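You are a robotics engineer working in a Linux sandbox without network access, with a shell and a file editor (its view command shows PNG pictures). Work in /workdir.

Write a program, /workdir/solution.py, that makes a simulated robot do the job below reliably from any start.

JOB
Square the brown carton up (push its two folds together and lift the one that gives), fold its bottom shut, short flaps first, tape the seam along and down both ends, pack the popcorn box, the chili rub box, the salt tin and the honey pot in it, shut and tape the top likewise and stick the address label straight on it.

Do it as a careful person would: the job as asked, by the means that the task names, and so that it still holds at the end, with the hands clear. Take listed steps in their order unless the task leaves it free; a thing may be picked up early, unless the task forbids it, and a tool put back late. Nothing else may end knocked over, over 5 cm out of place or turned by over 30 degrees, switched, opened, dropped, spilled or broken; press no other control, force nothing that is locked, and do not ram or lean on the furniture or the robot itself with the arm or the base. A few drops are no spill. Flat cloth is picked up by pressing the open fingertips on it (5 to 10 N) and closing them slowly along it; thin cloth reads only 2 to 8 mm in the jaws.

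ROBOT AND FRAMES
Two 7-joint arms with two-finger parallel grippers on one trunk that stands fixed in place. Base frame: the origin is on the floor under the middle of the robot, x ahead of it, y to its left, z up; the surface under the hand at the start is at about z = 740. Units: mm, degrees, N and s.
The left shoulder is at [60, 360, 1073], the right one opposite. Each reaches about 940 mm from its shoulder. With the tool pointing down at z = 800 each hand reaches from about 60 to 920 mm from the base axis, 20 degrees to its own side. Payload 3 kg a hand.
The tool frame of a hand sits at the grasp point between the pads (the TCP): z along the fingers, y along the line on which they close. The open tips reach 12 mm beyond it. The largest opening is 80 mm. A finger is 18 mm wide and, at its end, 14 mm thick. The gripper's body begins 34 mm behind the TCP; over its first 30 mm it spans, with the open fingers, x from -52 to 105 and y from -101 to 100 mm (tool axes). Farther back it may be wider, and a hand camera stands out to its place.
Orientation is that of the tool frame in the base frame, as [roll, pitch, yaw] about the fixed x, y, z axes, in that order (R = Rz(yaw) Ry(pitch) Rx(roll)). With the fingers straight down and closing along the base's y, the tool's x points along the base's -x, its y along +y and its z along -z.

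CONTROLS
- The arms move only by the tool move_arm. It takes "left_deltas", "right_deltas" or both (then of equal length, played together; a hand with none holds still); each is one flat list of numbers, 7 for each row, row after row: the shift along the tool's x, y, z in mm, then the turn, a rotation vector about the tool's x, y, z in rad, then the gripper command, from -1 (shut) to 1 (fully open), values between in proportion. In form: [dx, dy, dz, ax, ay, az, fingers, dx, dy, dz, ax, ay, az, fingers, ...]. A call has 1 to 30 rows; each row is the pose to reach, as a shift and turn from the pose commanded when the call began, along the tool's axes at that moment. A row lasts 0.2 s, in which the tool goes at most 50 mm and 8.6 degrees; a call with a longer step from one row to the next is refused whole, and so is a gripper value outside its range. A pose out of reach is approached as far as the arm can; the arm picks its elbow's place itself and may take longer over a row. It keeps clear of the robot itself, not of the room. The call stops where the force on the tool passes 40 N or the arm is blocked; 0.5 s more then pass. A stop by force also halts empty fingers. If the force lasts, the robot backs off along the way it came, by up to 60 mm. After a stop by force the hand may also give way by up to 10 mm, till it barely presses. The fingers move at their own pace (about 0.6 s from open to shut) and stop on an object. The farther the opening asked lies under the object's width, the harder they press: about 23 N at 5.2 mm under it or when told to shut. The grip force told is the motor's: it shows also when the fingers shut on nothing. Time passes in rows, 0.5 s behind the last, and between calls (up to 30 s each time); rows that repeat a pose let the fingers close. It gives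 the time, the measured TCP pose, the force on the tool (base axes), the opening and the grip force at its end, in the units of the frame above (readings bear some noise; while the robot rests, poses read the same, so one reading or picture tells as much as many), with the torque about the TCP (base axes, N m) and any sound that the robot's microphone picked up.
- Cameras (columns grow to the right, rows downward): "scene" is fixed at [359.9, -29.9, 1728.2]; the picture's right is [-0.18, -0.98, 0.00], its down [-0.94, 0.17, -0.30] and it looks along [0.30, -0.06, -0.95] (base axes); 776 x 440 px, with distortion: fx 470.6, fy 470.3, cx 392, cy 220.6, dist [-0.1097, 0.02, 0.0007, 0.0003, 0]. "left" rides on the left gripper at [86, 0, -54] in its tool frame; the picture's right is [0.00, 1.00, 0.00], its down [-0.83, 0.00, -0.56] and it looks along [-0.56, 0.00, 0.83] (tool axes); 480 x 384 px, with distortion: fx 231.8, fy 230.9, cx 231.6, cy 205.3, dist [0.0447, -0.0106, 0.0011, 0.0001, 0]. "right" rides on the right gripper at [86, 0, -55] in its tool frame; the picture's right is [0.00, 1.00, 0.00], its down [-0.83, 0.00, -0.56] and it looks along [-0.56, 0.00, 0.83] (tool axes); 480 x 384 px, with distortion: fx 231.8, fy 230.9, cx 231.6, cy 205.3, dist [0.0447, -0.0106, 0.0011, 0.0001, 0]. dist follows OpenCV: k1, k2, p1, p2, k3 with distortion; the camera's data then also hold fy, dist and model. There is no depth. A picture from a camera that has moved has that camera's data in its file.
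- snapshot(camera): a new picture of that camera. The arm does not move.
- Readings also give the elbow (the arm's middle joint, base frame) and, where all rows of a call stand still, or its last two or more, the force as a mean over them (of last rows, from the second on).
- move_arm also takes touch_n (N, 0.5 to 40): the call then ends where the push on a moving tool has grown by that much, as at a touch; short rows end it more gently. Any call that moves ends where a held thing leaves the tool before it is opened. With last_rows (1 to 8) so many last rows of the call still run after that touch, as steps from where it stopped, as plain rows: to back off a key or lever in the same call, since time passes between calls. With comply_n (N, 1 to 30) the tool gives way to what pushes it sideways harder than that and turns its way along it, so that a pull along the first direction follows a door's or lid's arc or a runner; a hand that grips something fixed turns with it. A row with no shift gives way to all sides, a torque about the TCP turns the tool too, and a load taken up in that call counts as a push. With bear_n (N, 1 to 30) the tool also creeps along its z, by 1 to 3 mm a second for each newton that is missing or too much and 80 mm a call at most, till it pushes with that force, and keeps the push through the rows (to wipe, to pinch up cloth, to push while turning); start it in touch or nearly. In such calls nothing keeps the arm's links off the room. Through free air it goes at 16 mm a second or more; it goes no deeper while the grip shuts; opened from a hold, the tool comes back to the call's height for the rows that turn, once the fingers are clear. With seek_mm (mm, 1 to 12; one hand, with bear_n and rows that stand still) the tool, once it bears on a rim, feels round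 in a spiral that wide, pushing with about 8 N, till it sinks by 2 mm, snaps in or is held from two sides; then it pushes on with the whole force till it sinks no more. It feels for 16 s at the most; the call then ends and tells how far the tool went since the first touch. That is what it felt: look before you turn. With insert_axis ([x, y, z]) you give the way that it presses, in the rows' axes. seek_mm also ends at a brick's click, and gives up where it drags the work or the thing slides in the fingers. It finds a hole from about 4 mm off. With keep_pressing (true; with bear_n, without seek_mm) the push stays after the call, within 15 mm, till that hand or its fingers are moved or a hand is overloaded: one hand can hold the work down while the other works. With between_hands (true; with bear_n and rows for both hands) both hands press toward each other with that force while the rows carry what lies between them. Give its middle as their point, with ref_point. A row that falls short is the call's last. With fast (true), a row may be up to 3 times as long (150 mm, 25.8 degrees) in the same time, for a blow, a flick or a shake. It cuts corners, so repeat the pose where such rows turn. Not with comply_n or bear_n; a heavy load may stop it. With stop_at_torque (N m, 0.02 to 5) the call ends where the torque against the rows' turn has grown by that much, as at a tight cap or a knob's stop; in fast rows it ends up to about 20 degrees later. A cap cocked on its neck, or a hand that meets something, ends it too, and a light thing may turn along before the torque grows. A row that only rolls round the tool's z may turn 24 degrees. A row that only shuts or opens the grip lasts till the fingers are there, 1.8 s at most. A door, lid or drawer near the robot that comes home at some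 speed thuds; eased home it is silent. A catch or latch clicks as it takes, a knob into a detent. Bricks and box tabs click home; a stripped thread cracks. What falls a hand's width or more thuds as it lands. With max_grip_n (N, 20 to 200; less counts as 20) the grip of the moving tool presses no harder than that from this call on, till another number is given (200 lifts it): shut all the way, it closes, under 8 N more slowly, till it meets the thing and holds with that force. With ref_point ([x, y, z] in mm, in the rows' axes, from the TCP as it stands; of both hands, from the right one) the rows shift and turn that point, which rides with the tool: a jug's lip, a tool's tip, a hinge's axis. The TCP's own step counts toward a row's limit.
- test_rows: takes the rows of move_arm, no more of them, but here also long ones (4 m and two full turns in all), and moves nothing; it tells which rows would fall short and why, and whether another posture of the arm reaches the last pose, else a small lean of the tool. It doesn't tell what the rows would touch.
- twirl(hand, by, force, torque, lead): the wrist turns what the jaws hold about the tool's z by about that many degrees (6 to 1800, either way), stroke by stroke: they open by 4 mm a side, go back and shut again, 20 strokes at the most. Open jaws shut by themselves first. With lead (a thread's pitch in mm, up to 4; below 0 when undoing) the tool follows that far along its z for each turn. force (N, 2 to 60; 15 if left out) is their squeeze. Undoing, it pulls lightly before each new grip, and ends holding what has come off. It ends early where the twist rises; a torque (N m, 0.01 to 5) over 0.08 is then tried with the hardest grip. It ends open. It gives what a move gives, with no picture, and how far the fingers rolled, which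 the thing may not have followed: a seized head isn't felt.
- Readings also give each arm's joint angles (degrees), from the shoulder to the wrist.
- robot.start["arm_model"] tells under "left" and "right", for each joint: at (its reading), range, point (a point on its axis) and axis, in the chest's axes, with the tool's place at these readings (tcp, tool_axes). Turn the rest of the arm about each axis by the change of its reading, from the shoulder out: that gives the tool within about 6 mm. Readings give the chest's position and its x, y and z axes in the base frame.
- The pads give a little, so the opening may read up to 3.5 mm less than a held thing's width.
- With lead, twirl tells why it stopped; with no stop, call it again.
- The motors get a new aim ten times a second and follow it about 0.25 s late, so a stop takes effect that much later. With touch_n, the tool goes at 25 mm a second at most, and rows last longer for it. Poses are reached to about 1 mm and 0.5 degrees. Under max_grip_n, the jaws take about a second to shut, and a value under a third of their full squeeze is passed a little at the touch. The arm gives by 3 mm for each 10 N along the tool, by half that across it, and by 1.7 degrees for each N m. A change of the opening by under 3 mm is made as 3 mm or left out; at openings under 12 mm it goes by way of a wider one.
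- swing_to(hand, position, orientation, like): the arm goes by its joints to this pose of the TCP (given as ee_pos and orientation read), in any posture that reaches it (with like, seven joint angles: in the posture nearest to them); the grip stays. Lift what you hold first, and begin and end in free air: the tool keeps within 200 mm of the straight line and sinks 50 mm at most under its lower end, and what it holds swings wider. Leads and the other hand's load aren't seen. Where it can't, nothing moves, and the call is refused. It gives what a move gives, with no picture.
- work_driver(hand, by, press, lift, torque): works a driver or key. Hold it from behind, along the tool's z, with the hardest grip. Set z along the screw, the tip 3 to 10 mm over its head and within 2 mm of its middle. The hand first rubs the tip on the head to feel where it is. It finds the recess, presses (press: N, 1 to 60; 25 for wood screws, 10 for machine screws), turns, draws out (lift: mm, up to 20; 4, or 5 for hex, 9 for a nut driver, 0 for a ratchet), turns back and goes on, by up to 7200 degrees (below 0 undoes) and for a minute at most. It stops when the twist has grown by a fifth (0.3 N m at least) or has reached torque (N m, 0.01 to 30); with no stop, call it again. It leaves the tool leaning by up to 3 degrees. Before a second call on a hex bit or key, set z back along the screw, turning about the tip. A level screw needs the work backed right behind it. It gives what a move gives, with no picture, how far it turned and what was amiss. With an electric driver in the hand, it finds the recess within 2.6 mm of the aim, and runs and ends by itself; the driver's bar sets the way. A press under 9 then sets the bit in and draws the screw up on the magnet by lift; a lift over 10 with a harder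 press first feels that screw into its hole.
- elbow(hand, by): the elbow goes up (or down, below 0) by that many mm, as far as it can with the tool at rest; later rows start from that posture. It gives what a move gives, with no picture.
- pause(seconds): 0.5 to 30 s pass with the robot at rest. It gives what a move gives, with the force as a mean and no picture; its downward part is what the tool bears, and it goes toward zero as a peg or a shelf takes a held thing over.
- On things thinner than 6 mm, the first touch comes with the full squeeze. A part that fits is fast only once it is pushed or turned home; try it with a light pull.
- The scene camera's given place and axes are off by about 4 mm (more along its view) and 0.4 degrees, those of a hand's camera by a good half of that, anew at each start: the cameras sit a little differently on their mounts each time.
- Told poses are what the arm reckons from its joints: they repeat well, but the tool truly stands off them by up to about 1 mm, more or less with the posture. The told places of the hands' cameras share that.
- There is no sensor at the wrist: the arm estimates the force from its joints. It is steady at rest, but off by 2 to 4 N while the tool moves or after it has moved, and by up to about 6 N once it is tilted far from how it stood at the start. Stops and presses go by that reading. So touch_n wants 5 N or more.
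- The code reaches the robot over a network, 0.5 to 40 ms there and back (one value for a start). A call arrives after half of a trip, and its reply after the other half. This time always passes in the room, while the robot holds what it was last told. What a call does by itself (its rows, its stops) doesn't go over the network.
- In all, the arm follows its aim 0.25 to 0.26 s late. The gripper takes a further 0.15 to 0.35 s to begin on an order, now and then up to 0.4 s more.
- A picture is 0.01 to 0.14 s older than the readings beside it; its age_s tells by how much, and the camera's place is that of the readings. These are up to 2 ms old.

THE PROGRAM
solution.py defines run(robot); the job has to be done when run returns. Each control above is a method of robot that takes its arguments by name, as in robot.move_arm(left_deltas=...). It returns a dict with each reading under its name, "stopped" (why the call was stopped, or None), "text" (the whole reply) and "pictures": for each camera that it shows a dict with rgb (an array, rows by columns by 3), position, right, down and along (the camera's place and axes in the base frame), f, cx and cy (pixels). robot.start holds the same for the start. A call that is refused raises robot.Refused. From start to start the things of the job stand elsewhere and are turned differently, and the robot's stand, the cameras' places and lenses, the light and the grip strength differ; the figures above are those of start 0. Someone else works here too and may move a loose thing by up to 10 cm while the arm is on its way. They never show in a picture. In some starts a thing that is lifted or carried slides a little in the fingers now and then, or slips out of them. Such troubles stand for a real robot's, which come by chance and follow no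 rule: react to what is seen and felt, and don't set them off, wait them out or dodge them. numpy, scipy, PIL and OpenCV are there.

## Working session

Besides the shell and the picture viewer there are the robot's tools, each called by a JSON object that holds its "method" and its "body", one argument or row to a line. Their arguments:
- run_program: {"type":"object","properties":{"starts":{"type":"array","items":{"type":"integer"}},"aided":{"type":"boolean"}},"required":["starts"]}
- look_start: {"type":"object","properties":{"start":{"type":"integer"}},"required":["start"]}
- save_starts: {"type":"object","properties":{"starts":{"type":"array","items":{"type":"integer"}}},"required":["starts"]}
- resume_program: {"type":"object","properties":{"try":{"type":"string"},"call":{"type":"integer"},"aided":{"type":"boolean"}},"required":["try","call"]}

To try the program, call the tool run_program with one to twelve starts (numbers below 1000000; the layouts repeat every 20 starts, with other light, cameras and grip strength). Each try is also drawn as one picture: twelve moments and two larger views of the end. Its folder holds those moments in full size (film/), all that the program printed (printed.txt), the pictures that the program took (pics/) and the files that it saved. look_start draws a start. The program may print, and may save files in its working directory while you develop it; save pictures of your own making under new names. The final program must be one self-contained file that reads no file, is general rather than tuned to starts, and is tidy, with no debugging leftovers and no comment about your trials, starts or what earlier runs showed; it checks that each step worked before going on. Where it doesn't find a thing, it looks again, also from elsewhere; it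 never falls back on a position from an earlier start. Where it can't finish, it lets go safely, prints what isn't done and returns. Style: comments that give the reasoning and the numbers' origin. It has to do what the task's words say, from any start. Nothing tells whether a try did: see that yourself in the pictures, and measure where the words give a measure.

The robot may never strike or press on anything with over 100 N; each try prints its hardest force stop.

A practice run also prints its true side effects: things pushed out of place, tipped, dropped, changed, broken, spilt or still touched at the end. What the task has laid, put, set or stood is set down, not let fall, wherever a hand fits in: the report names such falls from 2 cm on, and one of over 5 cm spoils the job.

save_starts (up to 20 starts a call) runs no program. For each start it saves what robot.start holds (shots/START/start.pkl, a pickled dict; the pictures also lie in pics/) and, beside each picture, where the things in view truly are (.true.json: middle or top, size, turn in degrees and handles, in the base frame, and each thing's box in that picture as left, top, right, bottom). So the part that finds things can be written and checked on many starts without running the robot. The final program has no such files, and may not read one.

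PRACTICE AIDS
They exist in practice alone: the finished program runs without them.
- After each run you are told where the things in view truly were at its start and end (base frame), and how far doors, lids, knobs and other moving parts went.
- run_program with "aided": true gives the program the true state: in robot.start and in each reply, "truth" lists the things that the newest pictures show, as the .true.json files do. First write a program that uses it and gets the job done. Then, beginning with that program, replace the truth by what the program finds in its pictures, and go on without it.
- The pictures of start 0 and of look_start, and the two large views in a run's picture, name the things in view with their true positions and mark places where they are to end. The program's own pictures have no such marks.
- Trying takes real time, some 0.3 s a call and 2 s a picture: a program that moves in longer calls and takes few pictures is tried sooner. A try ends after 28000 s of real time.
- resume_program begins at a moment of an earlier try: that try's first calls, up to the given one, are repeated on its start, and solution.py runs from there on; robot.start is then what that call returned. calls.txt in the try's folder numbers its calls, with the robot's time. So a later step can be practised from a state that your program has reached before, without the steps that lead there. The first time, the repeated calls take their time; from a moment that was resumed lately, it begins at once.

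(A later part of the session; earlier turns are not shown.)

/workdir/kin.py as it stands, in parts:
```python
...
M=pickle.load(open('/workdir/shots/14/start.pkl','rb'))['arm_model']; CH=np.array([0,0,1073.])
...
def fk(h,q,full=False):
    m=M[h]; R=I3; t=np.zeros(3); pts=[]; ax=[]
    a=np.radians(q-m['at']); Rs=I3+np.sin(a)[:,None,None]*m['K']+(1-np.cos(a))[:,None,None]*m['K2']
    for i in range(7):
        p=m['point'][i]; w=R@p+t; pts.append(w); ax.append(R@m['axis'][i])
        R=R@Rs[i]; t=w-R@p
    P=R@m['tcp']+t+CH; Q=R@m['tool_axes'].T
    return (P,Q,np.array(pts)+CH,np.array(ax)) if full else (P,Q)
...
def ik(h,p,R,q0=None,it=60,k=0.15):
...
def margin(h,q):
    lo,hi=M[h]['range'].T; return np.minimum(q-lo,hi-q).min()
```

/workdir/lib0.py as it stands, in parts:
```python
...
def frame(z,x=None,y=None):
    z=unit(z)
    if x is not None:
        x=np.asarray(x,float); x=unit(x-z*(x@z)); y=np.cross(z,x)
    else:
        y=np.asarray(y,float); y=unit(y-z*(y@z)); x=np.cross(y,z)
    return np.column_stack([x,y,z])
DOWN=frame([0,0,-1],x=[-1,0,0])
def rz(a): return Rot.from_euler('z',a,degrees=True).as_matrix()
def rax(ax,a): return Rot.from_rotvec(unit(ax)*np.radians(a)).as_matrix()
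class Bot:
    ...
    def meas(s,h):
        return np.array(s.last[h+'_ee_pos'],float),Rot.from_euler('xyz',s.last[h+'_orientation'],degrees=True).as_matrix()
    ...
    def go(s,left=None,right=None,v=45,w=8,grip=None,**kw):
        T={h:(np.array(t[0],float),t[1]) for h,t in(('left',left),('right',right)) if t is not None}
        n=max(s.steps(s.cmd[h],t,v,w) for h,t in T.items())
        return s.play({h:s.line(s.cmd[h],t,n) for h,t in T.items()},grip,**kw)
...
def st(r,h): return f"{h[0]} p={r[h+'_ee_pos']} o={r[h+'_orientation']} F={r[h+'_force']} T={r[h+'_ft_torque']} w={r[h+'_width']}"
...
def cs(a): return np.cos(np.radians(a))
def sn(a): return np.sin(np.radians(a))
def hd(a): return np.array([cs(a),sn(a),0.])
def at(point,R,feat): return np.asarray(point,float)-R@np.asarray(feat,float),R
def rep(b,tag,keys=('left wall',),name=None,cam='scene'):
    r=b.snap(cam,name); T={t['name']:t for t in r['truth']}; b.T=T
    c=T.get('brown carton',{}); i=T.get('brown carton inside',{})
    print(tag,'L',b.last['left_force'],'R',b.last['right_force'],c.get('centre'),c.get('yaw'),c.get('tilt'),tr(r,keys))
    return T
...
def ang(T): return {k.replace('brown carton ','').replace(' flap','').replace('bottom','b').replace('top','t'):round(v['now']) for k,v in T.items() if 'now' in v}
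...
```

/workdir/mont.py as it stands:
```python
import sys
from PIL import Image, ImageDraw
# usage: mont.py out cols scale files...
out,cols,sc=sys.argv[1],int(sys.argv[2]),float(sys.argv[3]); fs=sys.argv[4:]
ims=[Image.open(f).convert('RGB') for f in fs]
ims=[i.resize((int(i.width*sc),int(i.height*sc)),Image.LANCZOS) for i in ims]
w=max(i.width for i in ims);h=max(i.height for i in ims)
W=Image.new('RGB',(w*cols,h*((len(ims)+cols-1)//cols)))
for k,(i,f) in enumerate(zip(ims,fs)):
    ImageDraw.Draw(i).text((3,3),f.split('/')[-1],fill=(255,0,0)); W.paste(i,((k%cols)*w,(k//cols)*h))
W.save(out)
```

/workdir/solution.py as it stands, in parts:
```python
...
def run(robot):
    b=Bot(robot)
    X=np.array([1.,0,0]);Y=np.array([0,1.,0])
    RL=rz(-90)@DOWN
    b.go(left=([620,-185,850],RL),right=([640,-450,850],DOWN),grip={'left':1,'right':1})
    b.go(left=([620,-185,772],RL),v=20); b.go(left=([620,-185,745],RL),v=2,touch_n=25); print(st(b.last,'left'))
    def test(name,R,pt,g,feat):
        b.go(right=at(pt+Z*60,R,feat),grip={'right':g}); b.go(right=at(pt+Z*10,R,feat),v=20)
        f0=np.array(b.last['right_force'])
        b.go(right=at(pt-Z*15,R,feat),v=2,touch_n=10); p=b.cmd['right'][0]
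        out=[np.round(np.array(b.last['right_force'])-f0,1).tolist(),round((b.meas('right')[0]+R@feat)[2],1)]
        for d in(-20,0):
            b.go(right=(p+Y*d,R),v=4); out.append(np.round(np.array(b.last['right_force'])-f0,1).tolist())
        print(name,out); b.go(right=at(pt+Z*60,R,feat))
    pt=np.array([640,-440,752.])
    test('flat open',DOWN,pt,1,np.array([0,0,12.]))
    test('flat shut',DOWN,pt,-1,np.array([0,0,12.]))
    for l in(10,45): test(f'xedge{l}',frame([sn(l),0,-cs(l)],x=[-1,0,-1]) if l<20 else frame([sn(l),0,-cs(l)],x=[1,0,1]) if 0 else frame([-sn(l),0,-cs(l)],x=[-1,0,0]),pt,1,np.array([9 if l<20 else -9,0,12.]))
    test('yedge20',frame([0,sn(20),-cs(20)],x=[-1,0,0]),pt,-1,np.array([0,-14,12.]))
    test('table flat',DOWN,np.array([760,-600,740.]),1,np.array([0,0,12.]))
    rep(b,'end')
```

{"method": "resume_program", "body": {
  "try": "011_start14",
  "call": 14,
  "aided": true
}}

```text
start 14: the program ran to its end; ended at 85 s after 40 calls; force stops 0; side effects: none; picture: runs/025_start14/film.png
truly, at the start (base frame, mm): brown carton middle [629.0, -185.0, 742.0], turned -90.0 degrees; popcorn box middle [700.0, 32.0, 771.0], turned -90.0 degrees; brown carton inside top [581.0, -185.0, 818.0], turned -90.0 degrees; chili rub box middle [700.0, 138.0, 768.0], turned -90.0 degrees; salt tin middle [796.0, 35.0, 772.0], turned -90.0 degrees; honey pot middle [796.0, 135.0, 775.0], turned -90.0 degrees; address label middle [537.0, 60.0, 815.0], turned -90.0 degrees; brown carton back wall middle [629.0, -335.0, 751.0], turned to 178.0 degrees (shut 90.0, open 0.0); brown carton back bottom flap middle [537.0, -335.0, 751.0], turned to 0.0 degrees (shut 90.0, open 0.0); brown carton back top flap middle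 [720.0, -335.0, 751.0], turned to 0.0 degrees (shut 90.0, open 0.0); brown carton front bottom flap middle [537.0, -185.0, 742.0], turned to 0.0 degrees (shut 90.0, open 0.0); label feeder middle [563.0, 60.0, 777.0], turned -90.0 degrees; brown carton left bottom flap middle [541.0, -150.0, 748.0], turned to 0.0 degrees (shut 90.0, open 0.0); brown carton left wall middle [629.0, -150.0, 748.0], turned to 2.0 degrees (shut 90.0, open 0.0); brown carton front top flap middle [720.0, -185.0, 742.0], turned to 0.0 degrees (shut 90.0, open 0.0); red tape gun middle [659.0, -559.0, 769.0], turned 0.0 degrees
truly, at the end (base frame, mm): brown carton middle [646.0, -284.0, 742.0], turned -91.0 degrees; popcorn box middle [700.0, 32.0, 771.0], turned -90.0 degrees; brown carton inside top [599.0, -284.0, 818.0], turned -91.0 degrees; chili rub box middle [700.0, 138.0, 768.0], turned -90.0 degrees; salt tin middle [796.0, 35.0, 772.0], turned -90.0 degrees; honey pot middle [796.0, 135.0, 775.0], turned -90.0 degrees; address label middle [537.0, 60.0, 815.0], turned -90.0 degrees; brown carton left wall middle [646.0, -249.0, 748.0], turned to 2.0 degrees (shut 90.0, open 0.0); brown carton left bottom flap middle [559.0, -248.0, 748.0], turned to 0.4 degrees (shut 90.0, open 0.0); brown carton front bottom flap middle [554.0, -283.0, 742.0], turned to 0.0 degrees (shut 90.0, open 0.0); brown carton left top flap middle [734.0, -251.0, 748.0], turned to 0.0 degrees (shut 90.0, open 0.0); red tape gun middle [634.0, -695.0, 769.0], turned -4.0 degrees; brown carton right top flap middle [730.0, -471.0, 744.0], turned to -0.0 degrees (shut 90.0, open 0.0); brown carton front top flap middle [737.0, -286.0, 742.0], turned to 0.1 degrees (shut 90.0, open 0.0); brown carton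 back top flap middle [735.0, -436.0, 751.0], turned to 0.0 degrees (shut 90.0, open 0.0); brown carton right wall middle [643.0, -470.0, 744.0], turned to 2.0 degrees (shut 90.0, open 0.0)
truly, parts that move: brown carton back wall turns from 90 (shut) to 0 (open) degrees: 178 at the start, 178 to 178 on the way, 178 at the end; brown carton back bottom flap turns from 90 (shut) to 0 (open) degrees: 0 at the start, 0 to 0 on the way, 0 at the end; brown carton back top flap turns from 90 (shut) to 0 (open) degrees: 0 at the start, 0 to 0 on the way, 0 at the end; brown carton front bottom flap turns from 90 (shut) to 0 (open) degrees: 0 at the start, 0 to 0.1 on the way, 0 at the end; brown carton left bottom flap turns from 90 (shut) to 0 (open) degrees: 0 at the start, 0 to 0.4 on the way, 0.4 at the end; brown carton left wall turns from 90 (shut) to 0 (open) degrees: 2 at the start, 2 to 2 on the way, 2 at the end; brown carton front top flap turns from 90 (shut) to 0 (open) degrees: 0 at the start, 0 to 0.1 on the way, 0.1 at the end; brown carton left top flap turns from 90 (shut) to 0 (open) degrees: 0 at the start, 0 to 0 on the way, 0 at the end
l p=[622.5, -186.6, 758.8] o=[179.9, 0.6, 89.9] F=[-5.5, 5.4, 20.5] T=[-0.03, 0.53, -0.11] w=79.9
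STOP stopped in row 9 (right hand): the force on the tool changed by as much as was asked; the commanded pose now lies on the row's line, as far along as t
flat open [[0.6, 0.2, 3.2], np.float64(753.2), [1.2, 3.7, 2.3], [0.5, -2.5, 2.8]]
STOP stopped in row 8 (right hand): the force on the tool changed by as much as was asked; the commanded pose now lies on the row's line, as far along as t
flat shut [[-2.0, -0.4, 2.2], np.float64(752.8), [-2.0, 1.2, 0.8], [-1.2, -1.2, -2.1]]
STOP stopped in row 8 (right hand): the force on the tool changed by as much as was asked; the commanded pose now lies on the row's line, as far along as t
xedge10 [[-0.7, 0.8, 1.4], np.float64(753.1), [0.9, 0.3, -0.2], [-0.4, -0.2, -1.2]]
STOP stopped in row 8 (right hand): the force on the tool changed by as much as was asked; the commanded pose now lies on the row's line, as far along as t
xedge45 [[-0.7, -0.5, 1.5], np.float64(752.9), [0.2, 2.6, 1.9], [0.0, -4.0, 1.6]]
STOP stopped in row 9 (right hand): the force on the tool changed by as much as was asked; the commanded pose now lies on the row's line, as far along as t
yedge20 [[-2.8, -1.4, 1.7], np.float64(752.3), [-0.9, 2.1, 1.7], [-0.8, -2.5, 1.2]]
STOP stopped in row 8 (right hand): the force on the tool changed by as much as was asked; the commanded pose now lies on the row's line, as far along as t
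table flat [[-2.0, -0.3, 2.1], np.float64(740.7), [1.4, 1.5, 2.8], [-0.4, -0.2, 1.5]]
end L [-0.3, 0.0, 0.6] R [-2.0, -0.3, 0.3] [646.0, -284.0, 742.0] -91.0 0 C left wall:2.0
```

```bash
cd /workdir
python3 - <<'EOF'
s=open('solution.py').read()
s=s.replace("b.go(left=([620,-185,745],RL),v=2,touch_n=25)","b.go(left=([620,-185,753],RL),v=2)")
s=s.replace("b.go(right=at(pt-Z*15,R,feat),v=2,touch_n=10)","b.go(right=at(pt-Z*4,R,feat),v=2)")
s=s.replace("round((b.meas('right')[0]+R@feat)[2],1)","float(round((b.meas('right')[0]+R@feat)[2],1))")
s=s.replace("    test('table flat',DOWN,np.array([760,-600,740.]),1,np.array([0,0,12.]))","    test('table flat',DOWN,np.array([790,-590,740.]),-1,np.array([0,0,12.]))\n    test('air',DOWN,np.array([640,-440,790.]),-1,np.array([0,0,12.]))")
open('solution.py','w').write(s)
EOF
```

```text
(no output)
```

{"method": "resume_program", "body": {
  "try": "011_start14",
  "call": 14,
  "aided": true
}}

```text
start 14: the program ran to its end; ended at 91 s after 46 calls; force stops 0; side effects: parcel left is still touched; parcel left bottom is still touched; picture: runs/026_start14/film.png
truly, at the start (base frame, mm): brown carton middle [629.0, -185.0, 742.0], turned -90.0 degrees; popcorn box middle [700.0, 32.0, 771.0], turned -90.0 degrees; brown carton inside top [581.0, -185.0, 818.0], turned -90.0 degrees; chili rub box middle [700.0, 138.0, 768.0], turned -90.0 degrees; salt tin middle [796.0, 35.0, 772.0], turned -90.0 degrees; honey pot middle [796.0, 135.0, 775.0], turned -90.0 degrees; address label middle [537.0, 60.0, 815.0], turned -90.0 degrees; brown carton back wall middle [629.0, -335.0, 751.0], turned to 178.0 degrees (shut 90.0, open 0.0); brown carton back bottom flap middle [537.0, -335.0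, 751.0], turned to 0.0 degrees (shut 90.0, open 0.0); brown carton back top flap middle [720.0, -335.0, 751.0], turned to 0.0 degrees (shut 90.0, open 0.0); brown carton front bottom flap middle [537.0, -185.0, 742.0], turned to 0.0 degrees (shut 90.0, open 0.0); label feeder middle [563.0, 60.0, 777.0], turned -90.0 degrees; brown carton left bottom flap middle [541.0, -150.0, 748.0], turned to 0.0 degrees (shut 90.0, open 0.0); brown carton left wall middle [629.0, -150.0, 748.0], turned to 2.0 degrees (shut 90.0, open 0.0); brown carton front top flap middle [720.0, -185.0, 742.0], turned to 0.0 degrees (shut 90.0, open 0.0); red tape gun middle [659.0, -559.0, 769.0], turned 0.0 degrees
truly, at the end (base frame, mm): brown carton middle [642.0, -284.0, 742.0], turned -89.0 degrees; popcorn box middle [700.0, 32.0, 771.0], turned -90.0 degrees; brown carton inside top [595.0, -284.0, 818.0], turned -89.0 degrees; chili rub box middle [700.0, 138.0, 768.0], turned -90.0 degrees; salt tin middle [796.0, 35.0, 772.0], turned -90.0 degrees; honey pot middle [796.0, 135.0, 775.0], turned -90.0 degrees; address label middle [537.0, 60.0, 815.0], turned -90.0 degrees; brown carton left wall middle [642.0, -249.0, 748.0], turned to 2.0 degrees (shut 90.0, open 0.0); brown carton left bottom flap middle [554.0, -250.0, 748.0], turned to 0.3 degrees (shut 90.0, open 0.0); brown carton back wall middle [644.0, -434.0, 751.0], turned to 178.0 degrees (shut 90.0, open 0.0); brown carton front bottom flap middle [551.0, -285.0, 742.0], turned to 0.0 degrees (shut 90.0, open 0.0); brown carton left top flap middle [729.0, -247.0, 748.0], turned to 0.0 degrees (shut 90.0, open 0.0); brown carton back bottom flap middle [553.0, -435.0, 751.0], turned to 0.0 degrees (shut 90.0, open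 0.0); brown carton back top flap middle [736.0, -432.0, 751.0], turned to 0.0 degrees (shut 90.0, open 0.0); brown carton front top flap middle [734.0, -282.0, 742.0], turned to 0.1 degrees (shut 90.0, open 0.0); label feeder middle [563.0, 60.0, 777.0], turned -90.0 degrees
truly, parts that move: brown carton back wall turns from 90 (shut) to 0 (open) degrees: 178 at the start, 178 to 178 on the way, 178 at the end; brown carton back bottom flap turns from 90 (shut) to 0 (open) degrees: 0 at the start, 0 to 0 on the way, 0 at the end; brown carton back top flap turns from 90 (shut) to 0 (open) degrees: 0 at the start, 0 to 0 on the way, 0 at the end; brown carton front bottom flap turns from 90 (shut) to 0 (open) degrees: 0 at the start, 0 to 0.1 on the way, 0 at the end; brown carton left bottom flap turns from 90 (shut) to 0 (open) degrees: 0 at the start, 0 to 0.3 on the way, 0.3 at the end; brown carton left wall turns from 90 (shut) to 0 (open) degrees: 2 at the start, 2 to 2 on the way, 2 at the end; brown carton front top flap turns from 90 (shut) to 0 (open) degrees: 0 at the start, 0 to 0.1 on the way, 0.1 at the end; brown carton left top flap turns from 90 (shut) to 0 (open) degrees: 0 at the start, 0 to 0 on the way, 0 at the end
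l p=[621.5, -185.6, 759.4] o=[179.9, 0.4, 89.8] F=[-0.5, 0.3, 7.6] T=[0.05, 0.36, -0.07] w=79.9
flat open [[-5.0, -0.3, 12.0], 752.9, [0.1, 5.5, 8.9], [0.0, -6.4, 9.1]]
flat shut [[-3.1, 2.2, 11.2], 753.0, [-0.3, 8.6, 9.5], [0.7, -7.0, 7.4]]
xedge10 [[-3.7, 0.2, 11.5], 752.8, [-2.1, 7.1, 10.9], [0.0, -6.3, 9.9]]
xedge45 [[-3.8, 0.8, 10.6], 752.5, [2.6, 6.3, 8.5], [-0.3, -7.2, 10.3]]
yedge20 [[-1.6, 0.6, 8.9], 751.8, [0.1, 9.5, 8.0], [0.9, -7.8, 6.2]]
table flat [[-4.4, 0.4, 6.3], 740.4, [-1.0, 6.5, 6.3], [-2.6, -8.2, 5.7]]
air [[0.8, 0.4, 1.2], 786.1, [1.2, 1.2, -1.1], [-0.2, 0.4, 1.7]]
end L [0.0, 0.0, 7.8] R [-1.3, -1.2, 1.5] [642.0, -284.0, 742.0] -89.0 0 C left wall:2.0
```

```bash
cd /workdir
python3 - <<'EOF'
import pickle
for n in('a0','a1'):
    p,T=pickle.load(open(f'runs/024_start14/{n}.pkl','rb'))
    for t in T:
        if 'carton' in t['name']: print(n,{k:v for k,v in t.items() if k not in('box','moves','shut_open','handles')})
EOF
```

```text
a0 {'name': 'brown carton', 'centre': [642.0, -290.0, 742.0], 'size': [220.0, 106.0, 4.0], 'yaw': -90.0, 'tilt': 0, 'foot_top_z': [740.0, 743.0]}
a0 {'name': 'brown carton inside', 'top': [595.0, -290.0, 818.0], 'size': [208.0, 138.0], 'yaw': -90.0}
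a0 {'name': 'brown carton right wall', 'centre': [642.0, -417.0, 817.0], 'axis': [-1.0, 0.0, 0.0], 'pivot': [642.0, -400.0, 743.0], 'now': 78.1}
a0 {'name': 'brown carton left wall', 'centre': [642.0, -193.0, 817.0], 'axis': [-1.0, 0.0, 0.0], 'pivot': [642.0, -210.0, 891.0], 'now': 78.1}
a0 {'name': 'brown carton right bottom flap', 'centre': [555.0, -417.0, 817.0], 'axis': [0.0, 0.21, -0.98], 'pivot': [593.0, -417.0, 817.0], 'now': -0.0}
a0 {'name': 'brown carton left bottom flap', 'centre': [554.0, -193.0, 817.0], 'axis': [0.0, -0.21, 0.98], 'pivot': [593.0, -193.0, 817.0], 'now': 0.0}
a0 {'name': 'brown carton right top flap', 'centre': [730.0, -417.0, 817.0], 'axis': [0.0, -0.21, 0.98], 'pivot': [692.0, -417.0, 817.0], 'now': -0.0}
a0 {'name': 'brown carton left top flap', 'centre': [729.0, -193.0, 817.0], 'axis': [0.0, 0.21, -0.98], 'pivot': [691.0, -193.0, 817.0], 'now': 0.0}
a0 {'name': 'brown carton back wall', 'centre': [642.0, -320.0, 892.0], 'axis': [-1.0, 0.0, 0.0], 'pivot': [642.0, -430.0, 890.0], 'now': 101.9}
a0 {'name': 'brown carton back bottom flap', 'centre': [551.0, -321.0, 892.0], 'axis': [0.0, -1.0, 0.0], 'pivot': [589.0, -321.0, 892.0], 'now': 0.0}
a0 {'name': 'brown carton back top flap', 'centre': [733.0, -320.0, 892.0], 'axis': [0.0, 1.0, 0.0], 'pivot': [695.0, -320.0, 892.0], 'now': 0.0}
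a1 {'name': 'brown carton', 'centre': [637.0, -284.0, 766.0], 'size': [220.0, 106.0, 4.0], 'yaw': -82.0, 'tilt': 13, 'foot_top_z': [740.0, 792.0]}
a1 {'name': 'brown carton inside', 'top': [588.0, -275.0, 841.0], 'size': [208.0, 138.0], 'yaw': -82.0}
a1 {'name': 'brown carton right wall', 'centre': [655.0, -407.0, 865.0], 'axis': [-0.99, -0.15, 0.0], 'pivot': [653.0, -390.0, 792.0], 'now': 65.6}
a1 {'name': 'brown carton left wall', 'centre': [623.0, -191.0, 817.0], 'axis': [-0.99, -0.15, 0.0], 'pivot': [626.0, -208.0, 890.0], 'now': 65.6}
a1 {'name': 'brown carton right bottom flap', 'centre': [569.0, -420.0, 865.0], 'axis': [-0.03, 0.2, -0.98], 'pivot': [607.0, -414.0, 865.0], 'now': -0.0}
a1 {'name': 'brown carton left top flap', 'centre': [710.0, -178.0, 817.0], 'axis': [-0.03, 0.2, -0.98], 'pivot': [672.0, -184.0, 817.0], 'now': 0.0}
a1 {'name': 'brown carton right top flap', 'centre': [742.0, -394.0, 865.0], 'axis': [0.03, -0.2, 0.98], 'pivot': [704.0, -400.0, 865.0], 'now': -0.0}
a1 {'name': 'brown carton left bottom flap', 'centre': [537.0, -204.0, 817.0], 'axis': [0.03, -0.2, 0.98], 'pivot': [575.0, -198.0, 817.0], 'now': 0.0}
a1 {'name': 'brown carton back wall', 'centre': [641.0, -313.0, 916.0], 'axis': [-0.99, -0.15, 0.0], 'pivot': [657.0, -420.0, 939.0], 'now': 114.4}
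a1 {'name': 'brown carton back bottom flap', 'centre': [551.0, -327.0, 916.0], 'axis': [0.14, -0.97, 0.22], 'pivot': [589.0, -321.0, 916.0], 'now': 0.0}
a1 {'name': 'brown carton back top flap', 'centre': [732.0, -300.0, 916.0], 'axis': [-0.14, 0.97, -0.22], 'pivot': [694.0, -306.0, 916.0], 'now': 0.0}
```

```bash
cd /workdir
cat > t_ik.py <<'EOF'
from lib0 import *
from kin import *
np.set_printoptions(precision=0,suppress=True)
def follow(h,poses,q0=None):
    q=M[h]['at'].copy() if q0 is None else np.array(q0,float); cur=fk(h,q); out=[]
    for p,R in poses:
        sl=Slerp([0,1],Rot.from_matrix([cur[1],R])); worst=99; err=0
        for t in np.linspace(0,1,9)[1:]:
            q,e=ik(h,cur[0]+(p-cur[0])*t,sl(t).as_matrix(),q,it=14); worst=min(worst,margin(h,q)); err=max(err,e)
        cur=(p,R); out.append((q.copy(),worst,err))
    return out
if __name__=='__main__':
  print(M['left']['range'].T, M['right']['range'].T)
  for h,s in(('left',1),('right',-1)):
    for a in(55,70,85):
        R0=frame([sn(a),0,-cs(a)],x=[-1,0,-1]); c=np.array([642,-305,817.]); g=np.array([-110,110*s,0.])
        P=[(c+g+[-60,0,60],R0),(c+g,R0)]
        for k in(45,90):
            Q=rax([0,1,0],k); P.append((np.array([600,-250,880])+Q@g,Q@R0))
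        for k in(45,90):
            Q2=rz(k*s)@Q; P.append((np.array([600,-250+k,869])+Q2@g,Q2@R0))
        print(h,a,[(round(w),round(e)) for q,w,e in follow(h,P)],follow(h,P)[1][0])
EOF
python3 t_ik.py
```

```text
[[-164.  -99. -164.    6. -164.  -33. -209.]
 [ 164.   99.  164.  174.  164.  179.  119.]] [[-164.  -99. -164.    6. -164.  -33. -209.]
 [ 164.   99.  164.  174.  164.  179.  119.]]
left 55 [(0, 33), (0, 31), (33, 0), (1, 52), (0, 22), (23, 0)] [105.  74. -59. 102.   2.  10.  82.]
left 70 [(0, 67), (0, 45), (0, 0), (28, 0), (32, 0), (3, 0)] [   9.   80.   64.  100. -149.   94.  119.]
left 85 [(0, 61), (0, 10), (0, 6), (20, 0), (21, 0), (0, 1)] [  11.   85.   62.   99. -164.  103.  119.]
right 55 [(0, 189), (0, 198), (0, 131), (30, 0), (51, 0), (31, 0)] [-41.  40.  27. 161.  -6. -33. -23.]
right 70 [(0, 280), (0, 283), (0, 221), (20, 0), (43, 0), (28, 0)] [-94.  99.  54. 161. -15. -33. -95.]
right 85 [(0, 360), (0, 290), (0, 240), (17, 0), (36, 0), (9, 0)] [-105.   99.   44.  153.  -37.  -33. -101.]
```

```bash
cd /workdir; cat > t_ik2.py <<'EOF'
from lib0 import *
from kin import *
np.set_printoptions(precision=0,suppress=True)
rng=np.random.default_rng(0)
def dense(poses,n=4):
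    out=[poses[0]]
    for a,b in zip(poses,poses[1:]):
        sl=Slerp([0,1],Rot.from_matrix([a[1],b[1]]))
        out+=[(a[0]+(b[0]-a[0])*t,sl(t).as_matrix()) for t in np.linspace(0,1,n+1)[1:]]
    return out
def best(h,poses,tries=25,top=2):
    lo,hi=M[h]['range'].T; res=[]; D=dense(poses)
    for i in range(tries):
        q=lo+(hi-lo)*rng.uniform(.15,.85,7); q[0]=rng.uniform(-80,80); q[1]=rng.uniform(0,70); q[2]=rng.uniform(-80,80)
        q,e=ik(h,*D[0],q,it=60)
        if e>1: continue
        q0=q.copy(); w=margin(h,q); ez=1e9
        for p,R in D[1:]:
            q,e=ik(h,p,R,q,it=12); w=min(w,margin(h,q)) if e<2 else -1; ez=min(ez,fk(h,q,True)[2][3][2])
            if w<0: break
        if w>0: res.append((round(w),q0,q,round(ez)))
    res.sort(key=lambda r:-r[0]); return res[:top]
if __name__=='__main__':
  for h,s in(('left',1),('right',-1)):
    for a in(55,70):
      for cam in(-1,1):
        R0=frame([sn(a),0,-cs(a)],x=[cam,0,cam]); c=np.array([642,-305,817.]); g=np.array([-110,110*s,0.])
        P=[(c+g+[-40,0,20],R0),(c+g,R0)]
        for k in(45,90):
            Q=rax([0,1,0],k); P.append((np.array([620,-250,880])+Q@g,Q@R0))
        for k in(45,90):
            Q2=rz(k*s)@Q; P.append((np.array([600,-250+k,869])+Q2@g,Q2@R0))
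        print(h,a,cam,best(h,P,top=1))
EOF
time python3 t_ik2.py
```

```text
left 55 -1 []
left 55 1 []
left 70 -1 []
left 70 1 []
right 55 -1 []
right 55 1 []
right 70 -1 []
right 70 1 []
real	0m2.596s
user	0m2.733s
sys	0m0.045s
```

```bash
cd /workdir; cat > t_ik3.py <<'EOF'
from t_ik2 import *
for h,s in(('left',1),('right',-1)):
  for yaw in(0,30*-s,30*s):
    for a in(50,65):
      for cam in(-1,1):
        W=rz(yaw); R0=W@frame([sn(a),0,-cs(a)],x=[cam,0,cam]); c=np.array([660,-305,817.]); g=W@np.array([-110,110*s,0.])
        P=[(c+g+W@[-30,0,20],R0),(c+g,R0)]
        for k in(45,90):
            Q=rax(W@[0,1,0],k); P.append((np.array([640,-250,880])+Q@g,Q@R0))
        print(h,yaw,a,cam,[r[:2] for r in best(h,P[1:2],top=1,tries=40)],best(h,P,top=1,tries=40))
EOF
time python3 t_ik3.py
```

```text
left 0 50 -1 [(33, array([ 96.,  66., -52.,  98., -12.,  11.,  86.]))] []
left 0 50 1 [(51, array([ 48.,  48.,   7.,  92., -88.,  41., -57.]))] []
left 0 65 -1 [(13, array([109.,  86., -66.,  99.,   7.,   9.,  87.]))] []
left 0 65 1 [(49, array([ 63.,  50.,  -9.,  92., -95.,  46., -41.]))] []
left -30 50 -1 [(33, array([ 81.,  66., -39.,  81., 127.,   3., -81.]))] []
left -30 50 1 [(40, array([  31.,   51.,   10.,   86., -124.,   13.,  -57.]))] []
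left -30 65 -1 [(8, array([  66.,   54.,  -27.,   87., -156.,   19., -175.]))] []
left -30 65 1 [(12, array([  38.,   49.,    6.,   91., -152.,   28.,  -24.]))] []
left 30 50 -1 [(19, array([ 92.,  80., -54.,  59.,   4.,  62.,  99.]))] [(16, array([ 97.,  83., -62.,  58.,  14.,  66.,  96.]), array([ 48.,  58., -29.,  48.,  58., 102.,  56.]), 1069)]
left 30 50 1 [(32, array([ 70.,  67., -11.,  56., -43.,  69., -64.]))] [(32, array([ 67.,  66.,   1.,  55., -53.,  76., -61.]), array([  19.,   58.,   34.,   51.,    9.,   90., -110.]), 1121)]
left 30 65 -1 [(12, array([ 92.,  87., -57.,  51.,  -5.,  70., 106.]))] [(12, array([ 93.,  84., -53.,  50., -10.,  73., 107.]), array([ 56.,  51., -32.,  59.,  46.,  90.,  55.]), 1045)]
left 30 65 1 [(24, array([ 69.,  75.,  -2.,  47., -63.,  82., -59.]))] [(24, array([ 70.,  73.,  -1.,  46., -63.,  86., -59.]), array([  20.,   50.,   31.,   62.,    0.,   80., -107.]), 1077)]
right 0 50 -1 [(8, array([  73.,   52.,  -65.,  146.,  156.,   45., -117.]))] [(8, array([  80.,   50.,  -71.,  152.,  155.,   46., -115.]), array([ 34.,  50., -52.,  73.,  26., 113., -19.]), 1239)]
right 0 50 1 [(7, array([ 65.,  42., -61., 145., 157.,  41.,  52.]))] [(5, array([  76.,  -69., -111.,  150., -158.,   38.,  -93.]), array([ 139.,  -62., -108.,   71.,  -40.,  120., -152.]), 1140)]
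right 0 65 -1 [] []
right 0 65 1 [] []
right 30 50 -1 [(49, array([ -54.,   35.,   42.,  125.,  108.,   17., -159.]))] [(41, array([ -14.,   21.,   -3.,  133.,  109.,   37., -147.]), array([ 17.,  50., -19.,  57.,  -5., 111., -30.]), 1217)]
right 30 50 1 [(49, array([-56.,  36.,  44., 125., 108.,  16.,  20.]))] [(21, array([ -85.,   62.,   52.,  124., -115.,   -7., -151.]), array([ -20.,   62.,   58.,   53.,  -54.,  125., -188.]), 1144)]
right 30 65 -1 [(44, array([ -23.,   29.,    4.,  130.,  120.,   51., -161.]))] [(39, array([ -14.,   24.,   -8.,  135.,  118.,   56., -158.]), array([ 16.,  35., -15.,  79.,  -3.,  89., -28.]), 1285)]
right 30 65 1 [(48, array([-73.,  49.,  55., 126., 111.,  22.,   2.]))] [(10, array([ -96.,   84.,   57.,  122., -124.,   -6., -160.]), array([ -36.,   55.,   67.,   75.,  -51.,  105., -182.]), 1034)]
right -30 50 -1 [(29, array([  61.,   25.,  -51.,  145., -134.,   24., -179.]))] [(19, array([110.,  76., -61., 148., 135.,  15., -33.]), array([ 42.,  38., -59.,  96.,  38., 107.,   4.]), 1085)]
right -30 50 1 [(27, array([  45.,   19.,  -36.,  147., -132.,   30.,   -8.]))] [(23, array([  73.,   18.,  -60.,  151., -128.,   25.,   -6.]), array([  36.,   33.,  -50.,   96.,   33.,  103., -173.]), 1309)]
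right -30 65 -1 [(22, array([  28.,   19.,  -13.,  152., -131.,   55., -185.]))] [(0, array([-62., -94., 126., 145., 143.,   9., -21.]), array([-120.,  -37.,  106.,  108.,   40.,   91.,    2.]), 975)]
right -30 65 1 [(26, array([  75.,   35.,  -55.,  148., -129.,   37.,   11.]))] [(20, array([  80.,   26.,  -58.,  154., -125.,   41.,    4.]), array([ 117.,  -33., -111.,  110.,  -15.,   79., -136.]), 1312)]
real	0m21.761s
user	0m21.849s
sys	0m0.057s
```

```bash
cd /workdir; python3 - <<'EOF'
import json,glob
for s in range(20):
    T={}
    for c in('left','right','scene'):
        for t in json.load(open(f'shots/{s}/pics/000_{c}.true.json'))['things']: T[t['name']]=t
    def f(n):
        t=T.get(n); return f"({t['centre'][0]:.0f},{t['centre'][1]:.0f},{t['yaw']:.0f})" if t else '-'
    oth=[f"{k}{f(k)}" for k in T if not any(w in k for w in('carton','label','board','gun','box','tin','pot'))]
    print(s,'C',f('brown carton'),'F',f('label feeder'),'B',f('gift board'),'G',f('red tape gun'),*oth)
EOF
```

```text
0 C (613,-196,-108) F (566,75,-101) B (752,94,-89) G -
1 C (680,-177,-110) F (557,66,-76) B (758,73,-94) G -
2 C (612,-204,-107) F (577,48,-92) B - G -
3 C (612,-211,-81) F - B - G -
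4 C (614,-172,-104) F (548,71,-88) B (760,90,-97) G -
5 C (680,-177,-126) F (538,38,-76) B (760,89,-104) G -Traceback (most recent call last):
  File "<stdin>", line 8, in <module>
  File "<stdin>", line 7, in f
KeyError: 'yaw'
```

```bash
cd /workdir; cat > tab.py <<'EOF'
import json,glob
for s in range(20):
    T={}
    for c in('left','right','scene'):
        for t in json.load(open(f'shots/{s}/pics/000_{c}.true.json'))['things']: T[t['name']]=t
    def f(n):
        t=T.get(n); return f"({t['centre'][0]:.0f},{t['centre'][1]:.0f},{t.get('yaw',999):.0f})" if t and 'centre' in t else '-'
    oth=[f"{k}{f(k)}" for k in T if not any(w in k for w in('carton','label','board','gun','box','tin','pot'))]
    print(s,'C',f('brown carton'),'F',f('label feeder'),'B',f('gift board'),'G',f('red tape gun'),*oth)
EOF
python3 tab.py; python3 mont.py v/m1.png 3 0.66 shots/{1,3,5,7,9,11,13,16,18}/pics/000_scene.png
```

```text
0 C (613,-196,-108) F (566,75,-101) B (752,94,-89) G -
1 C (680,-177,-110) F (557,66,-76) B (758,73,-94) G -
2 C (612,-204,-107) F (577,48,-92) B - G -
3 C (612,-211,-81) F - B - G -
4 C (614,-172,-104) F (548,71,-88) B (760,90,-97) G -
5 C (680,-177,-126) F (538,38,-76) B (760,89,-104) G -
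6 C (645,-200,-74) F (539,78,-90) B (743,76,-101) G - napkin(883,410,999)
7 C (670,-190,-100) F (562,63,-103) B - G -
8 C (569,-193,-75) F (551,71,-107) B (743,105,-89) G -
9 C (604,-187,-97) F (544,29,-70) B - G (659,-544,-5)
10 C (650,-186,-121) F (559,60,-107) B (768,83,-104) G -
11 C (634,-165,-80) F (537,45,-93) B - G -
12 C - F (557,31,-97) B (767,90,-99) G - napkin(883,410,999)
13 C (678,-187,-100) F (549,51,-112) B (749,77,-93) G -
14 C (629,-185,-90) F (563,60,-90) B - G (659,-559,0)
15 C (616,-185,-81) F (572,84,-85) B - G (657,-564,7)
16 C (624,-167,-99) F (567,85,-85) B - G -
17 C (623,-195,-102) F (532,82,-97) B - G -
18 C (585,-218,-96) F (554,31,-99) B (752,64,-101) G -
19 C (658,-201,-83) F (551,35,-82) B (758,77,-96) G -
```

View /workdir/v/m1.png

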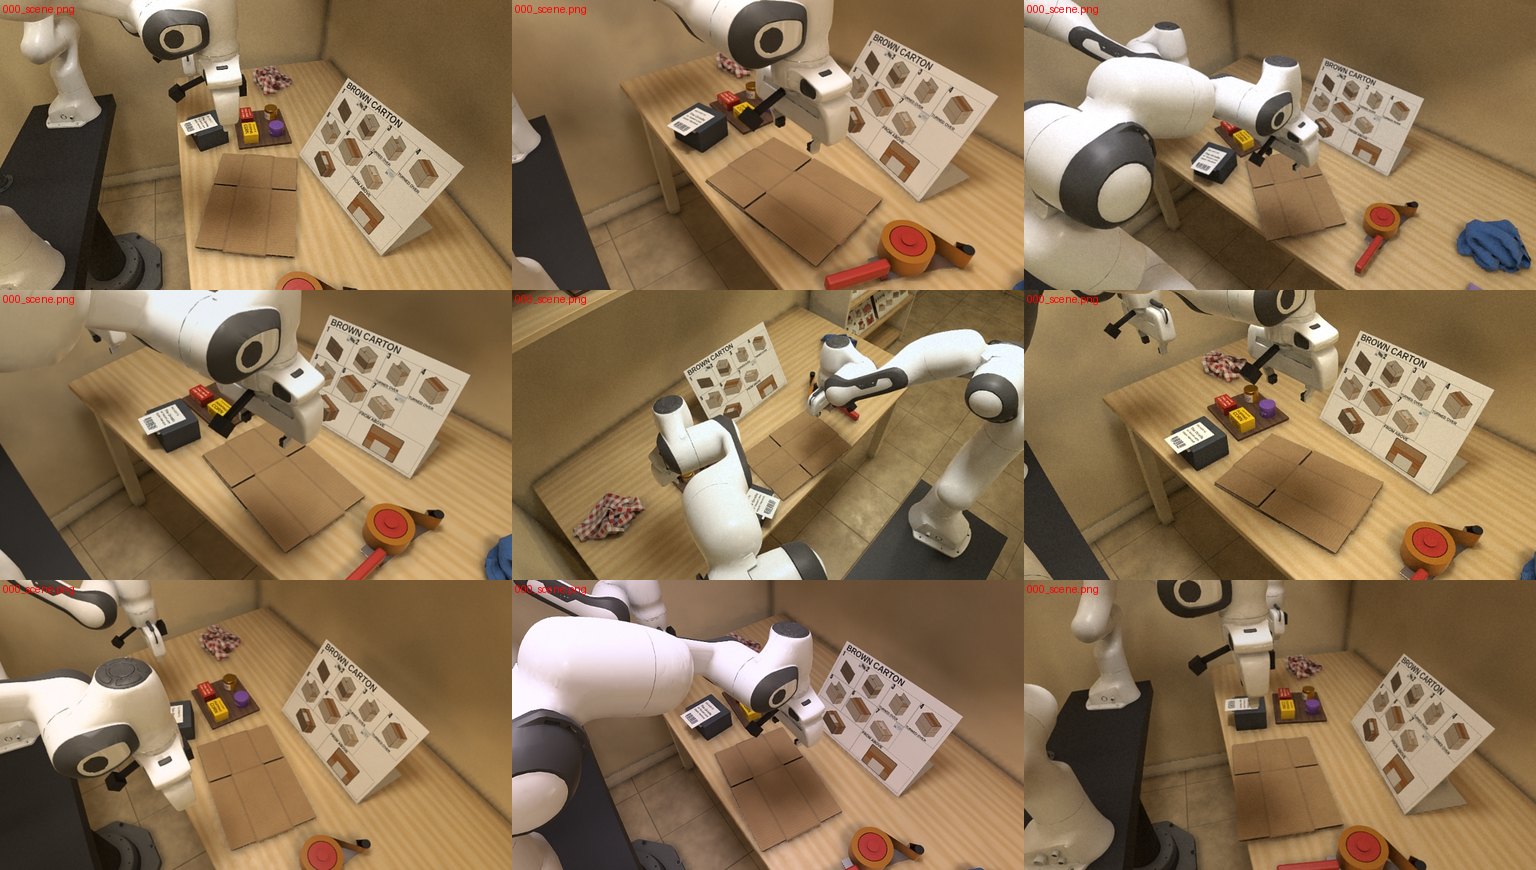

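```bash
cd /workdir; cat runs/011_start14/solution.py; cat runs/014_start14/solution.py
```

```text
import sys; sys.path.insert(0,'/workdir')
from lib0 import *
def run(robot):
    b=Bot(robot)
    b.go(left=([550,250,1100],DOWN),right=([610,-577,900],DOWN)); b.go(right=([610,-577,769],DOWN),v=25); b.grip("right",-1,6); b.go(right=([610,-577,780],DOWN),v=25); b.go(right=([590,-710,780],DOWN),v=25); b.go(right=([590,-710,769],DOWN),v=10); b.grip("right",1,5); b.go(right=([590,-710,900],DOWN))
    T=rep(b,'start'); c=np.array(T['brown carton']['centre']); yaw=T['brown carton']['yaw']; c[2]=740
    R=rz(yaw+90)@DOWN; p=c+hd(yaw)*75
    b.go(right=(p+Z*60,R),grip={'right':1})
    b.go(right=(p+Z*20,R),v=8,grip={'right':1}); print(st(b.last,'right'))
    b.go(right=([640,-360,760],DOWN),v=6,w=2); print(st(b.last,'right'))
    b.go(right=([640,-360,860],DOWN))
    T=rep(b,'dragged'); c=np.array(T['brown carton']['centre']); yaw=T['brown carton']['yaw']; c[2]=740
    u=hd(yaw); A=c-110*u
    def L(du,lean=0,h=0):
        R=frame(sn(lean)*u-cs(lean)*Z,x=-u); return at(A+u*(du-1)+Z*(2+18*sn(lean)+h),R,[-9,0,12])
    def Rr(th,du,lean=8,h=0):
        R=frame(-sn(lean)*u-cs(lean)*Z,y=-u)
        top=7+150*sn(th); low=top-80*sn(lean)
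        return at(A+u*(221+150*cs(th)+du+max(0,-(top-low)*cs(th)/sn(th)))+Z*(low+h),R,[0,-40,12])
    b.go(left=L(-15,h=90),right=Rr(2,15,h=90),grip={'left':0.25,'right':1})
    b.go(left=L(-15),right=Rr(2,15,h=3),v=25)
    b.go(left=L(13),right=Rr(2,-13,h=3),v=4); rep(b,'pushed')
    for ths in ([4,7,10,14],[20,27,35,42],[50,58,66,74]):
        Ls=[];Rs=[]
        for th in ths:
            e=np.interp(th,[0,10,20,35,74],[13,13,7,3,2]); lean=np.interp(th,[30,66],[0,28])
            Ls.append(L(e,lean)); Rs.append(Rr(th,-e,np.interp(th,[10,40],[8,12]),np.interp(th,[0,10,60,74],[3,3,2,-3])))
        P={'left':[],'right':[]}; l,r=b.cmd['left'],b.cmd['right']
        for l2,r2 in zip(Ls,Rs):
            P['left']+=b.line(l,l2,3); P['right']+=b.line(r,r2,3); l,r=l2,r2
        b.play(P); rep(b,f'th{ths[-1]}',name=f's{ths[-1]}')
    b.go(left=L(-30,28,100),v=25); b.go(left=L(-150,28,200)); rep(b,'left off')
    t0=74
    for t in (90,105,115,122):
        b.play({'right':[Rr(x,-1,12,-3) for x in np.linspace(t0,t,6)[1:]]}); t0=t; rep(b,f'th{t}',name=f's{t}')
    b.play({'right':[Rr(x,2,12,3) for x in np.linspace(t0,90,8)[1:]]+[Rr(90,20,12,15),Rr(90,50,12,30)]}); rep(b,'released',name='srel')
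import sys; sys.path.insert(0,'/workdir')
from lib0 import *
def run(robot):
    b=Bot(robot)
    u=hd(-90); A=np.array([640,-282,740.])-110*u
    def L(du,lean=0,h=0):
        R=frame(sn(lean)*u-cs(lean)*Z,x=-u); return at(A+u*(du-1)+Z*(1.5+18*sn(lean)+h),R,[-9,0,12])
    def R1(th,du,h=0):
        return at(A+u*(221+150*cs(th)+du)+Z*(2+150*(sn(th)-sn(2))+h),frame(-Z,x=-u),[9,0,12])
    def R2(th,du,lean=12,h=0):
        R=frame(-sn(lean)*u-cs(lean)*Z,y=-u)
        top=7+150*sn(th); low=top-80*sn(lean)
        return at(A+u*(221+150*cs(th)+du+max(0,-(top-low)*cs(th)/sn(th)))+Z*(low+h),R,[0,-40,12])
    b.go(left=L(-15,h=90),right=R1(2,15,90),grip={'left':0.25,'right':0.25})
    b.go(left=L(-15),right=R1(2,15),v=25)
    b.go(left=L(15),right=R1(2,-15),v=5); print(b.last['left_force'])
    ths=[5,10,20,30,40,47]; e=[15,14,9,5,3,2]
    b.via({'left':[L(x) for x in e],'right':[R1(t,-x,-3) for t,x in zip(ths,e)]}); rep(b,'open')
    b.via({'left':[L(0)]*4,'right':[R1(30,0),R1(15,4),R1(10,20),R1(10,20,70)]},2); rep(b,'rel')
    b.go(right=R2(12,15,h=50),grip={'right':1}); b.go(right=R2(12,15),v=15)
    for ths in ([12,20,30,42],[50,58,66,74]):
        b.via({'left':[L(2,np.interp(t,[30,66],[0,28])) for t in ths],'right':[R2(t,-2,12,np.interp(t,[12,20,60,74],[2,3,2,-3])) for t in ths]}); rep(b,f'th{ths[-1]}',name=f's{ths[-1]}')
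    b.go(left=L(-30,28,100),v=25); b.go(left=L(-150,28,200)); rep(b,'left off')
    t0=74
    for t in (90,105,115,122):
        b.via({'right':[R2(x,-1,12,-3) for x in np.linspace(t0,t,6)[1:]]},1); t0=t; rep(b,f'th{t}',name=f's{t}')
    b.via({'right':[R2(x,2,12,3) for x in np.linspace(t0,90,8)[1:]]+[R2(90,20,12,15),R2(90,50,12,30)]},1); rep(b,'released',name='srel')
```

```bash
cd /workdir; cat > steps.py <<'EOF'
from lib0 import *
def park(b):
    b.go(left=([550,250,1100],DOWN),right=([610,-577,900],DOWN)); b.go(right=([610,-577,769],DOWN),v=25); b.grip("right",-1,6); b.go(right=([610,-577,780],DOWN),v=25); b.go(right=([590,-720,780],DOWN),v=25); b.go(right=([590,-720,769],DOWN),v=10); b.grip("right",1,5); b.go(right=([590,-720,900],DOWN))
def drag(b,A1,yaw1):
    T=rep(b,'start'); c=np.array(T['brown carton']['centre']); yaw=T['brown carton']['yaw']; c[2]=740
    R=rz(yaw+90)@DOWN; p=c+hd(yaw)*75
    b.go(right=(p+Z*60,R),grip={'right':1})
    b.go(right=(p+Z*20,R),v=8)
    p=A1+hd(yaw1)*185; R=rz(yaw1+90)@DOWN
    b.go(right=(p+Z*20,R),v=6,w=1.5); b.go(right=(p+Z*120,R))
def square(b):
    T=rep(b,'dragged'); c=np.array(T['brown carton']['centre']); yaw=T['brown carton']['yaw']; c[2]=740
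    u=hd(yaw); A=c-110*u
    def L(du,lean=0,h=0,th=10):
        du+=min(0,70*cs(th)/sn(th)-26.5)
        R=frame(sn(lean)*u-cs(lean)*Z,x=-u); return at(A+u*(du-1)+Z*(1.5+18*sn(lean)+h),R,[-9,0,12])
    def R1(th,du,h=0):
        return at(A+u*(221+150*cs(th)+du)+Z*(2+150*(sn(th)-sn(2))+h),frame(-Z,x=-u),[9,0,12])
    def R2(th,du,lean=12,h=0):
        R=frame(-sn(lean)*u-cs(lean)*Z,y=-u)
        top=7+150*sn(th); low=top-80*sn(lean)
        return at(A+u*(221+150*cs(th)+du+min(10,max(0,-(top-low)*cs(th)/sn(th))))+Z*(low+h),R,[0,-40,12])
    b.go(left=L(-15,h=120),right=R1(2,15,120),grip={'left':0.25,'right':0.25})
    b.go(left=L(-15),right=R1(2,15),v=25)
    b.go(left=L(15),right=R1(2,-15),v=5); print(b.last['left_force'])
    ths=[5,10,20,30,40,47]; e=[15,14,9,5,3,2]
    b.via({'left':[L(x) for x in e],'right':[R1(t,-x,-3) for t,x in zip(ths,e)]}); rep(b,'open')
    b.via({'left':[L(0)]*4,'right':[R1(30,0),R1(15,4),R1(10,20),R1(10,20,70)]},2); rep(b,'rel')
    b.go(left=L(0,15),right=R2(12,15,h=50),grip={'right':1}); b.go(right=R2(12,15),v=15)
    ts=np.linspace(12,92,22)
    b.via({'left':[L(2,15,0,t) for t in ts],'right':[R2(t,-2,12,1) for t in ts]},1)
    b.go(right=R2(92,-2,12,-8),v=2); rep(b,'press')
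    b.go(left=L(-15,15,10,92),v=8); b.go(left=L(-60,15,120,92)); b.go(left=L(-200,15,250,92))
    b.via({'right':[R2(t,-2,12,-8) for t in np.linspace(92,130,14)]},1); rep(b,'max')
    b.via({'right':[R2(t,0,12,h) for t,h in((125,-6),(115,-6),(105,-4),(95,0),(85,6),(75,15))]},2); b.go(right=R2(75,30,12,80)); rep(b,'rel',name='rel')
def stand(b,goal,a=65):
    T=rep(b,'lying'); f=T['brown carton right bottom flap']; yaw=T['brown carton']['yaw']; u=hd(yaw); t=hd(yaw+90); th=f_th=T['brown carton right wall']['now']
    s=u*cs(th)+Z*sn(th); c=np.array(T['brown carton']['centre'])+75*s
    edge=np.array(f['pivot'])-76*t
    R0=frame(sn(a)*t-cs(a)*s,x=-t-s); g=edge+t*16
    b.go(right=(g-R0[:,2]*70+Z*40,R0),grip={'right':0}); b.go(right=(g-R0[:,2]*45,R0)); b.go(right=(g,R0),v=12); print(q(b))
    b.grip('right',-1,6); rep(b,'pinched',name='p0'); print(st(b.last,'right'))
    Rend=frame(Z,y=-u); Rs=frame(-t,y=-u)
    ks=[]
    for k in np.linspace(0,1,16)[1:]:
        Q=rax(-u,90*k); Rc=Q@rax(t,0)
        low=75*sn(th)*cs(90*k)+3*cs(90*k)+129*sn(90*k)
        ck=c+(np.array([620,-280,0])-c)*k; ck[2]=740+low+1
        ks.append((ck+Q@(g-c),Q@R0))
    b.via({'right':ks[:8]},1); rep(b,'45',('wall','right b'),name='p1')
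    b.via({'right':ks[8:]},1); T=rep(b,'90',name='p2'); print(ang(T),q(b))
    c1=ck; p1,R1=ks[-1]; ks=[]
    for k in np.linspace(0,1,21)[1:]:
        Q=rz((-180-yaw)*k); ks.append((c1+(goal-c1)*[k,k,0]+Q@(p1-c1),Q@R1))
    b.via({'right':ks},1); T=rep(b,'yawed',name='p3'); print(ang(T),q(b))
EOF
cat > solution.py <<'EOF'
import sys; sys.path.insert(0,'/workdir')
from steps import *
def run(robot):
    b=Bot(robot)
    park(b); drag(b,np.array([560,-195,740.]),-60); square(b); stand(b,np.array([620,-150,0.]))
EOF
```

```text
(no output)
```

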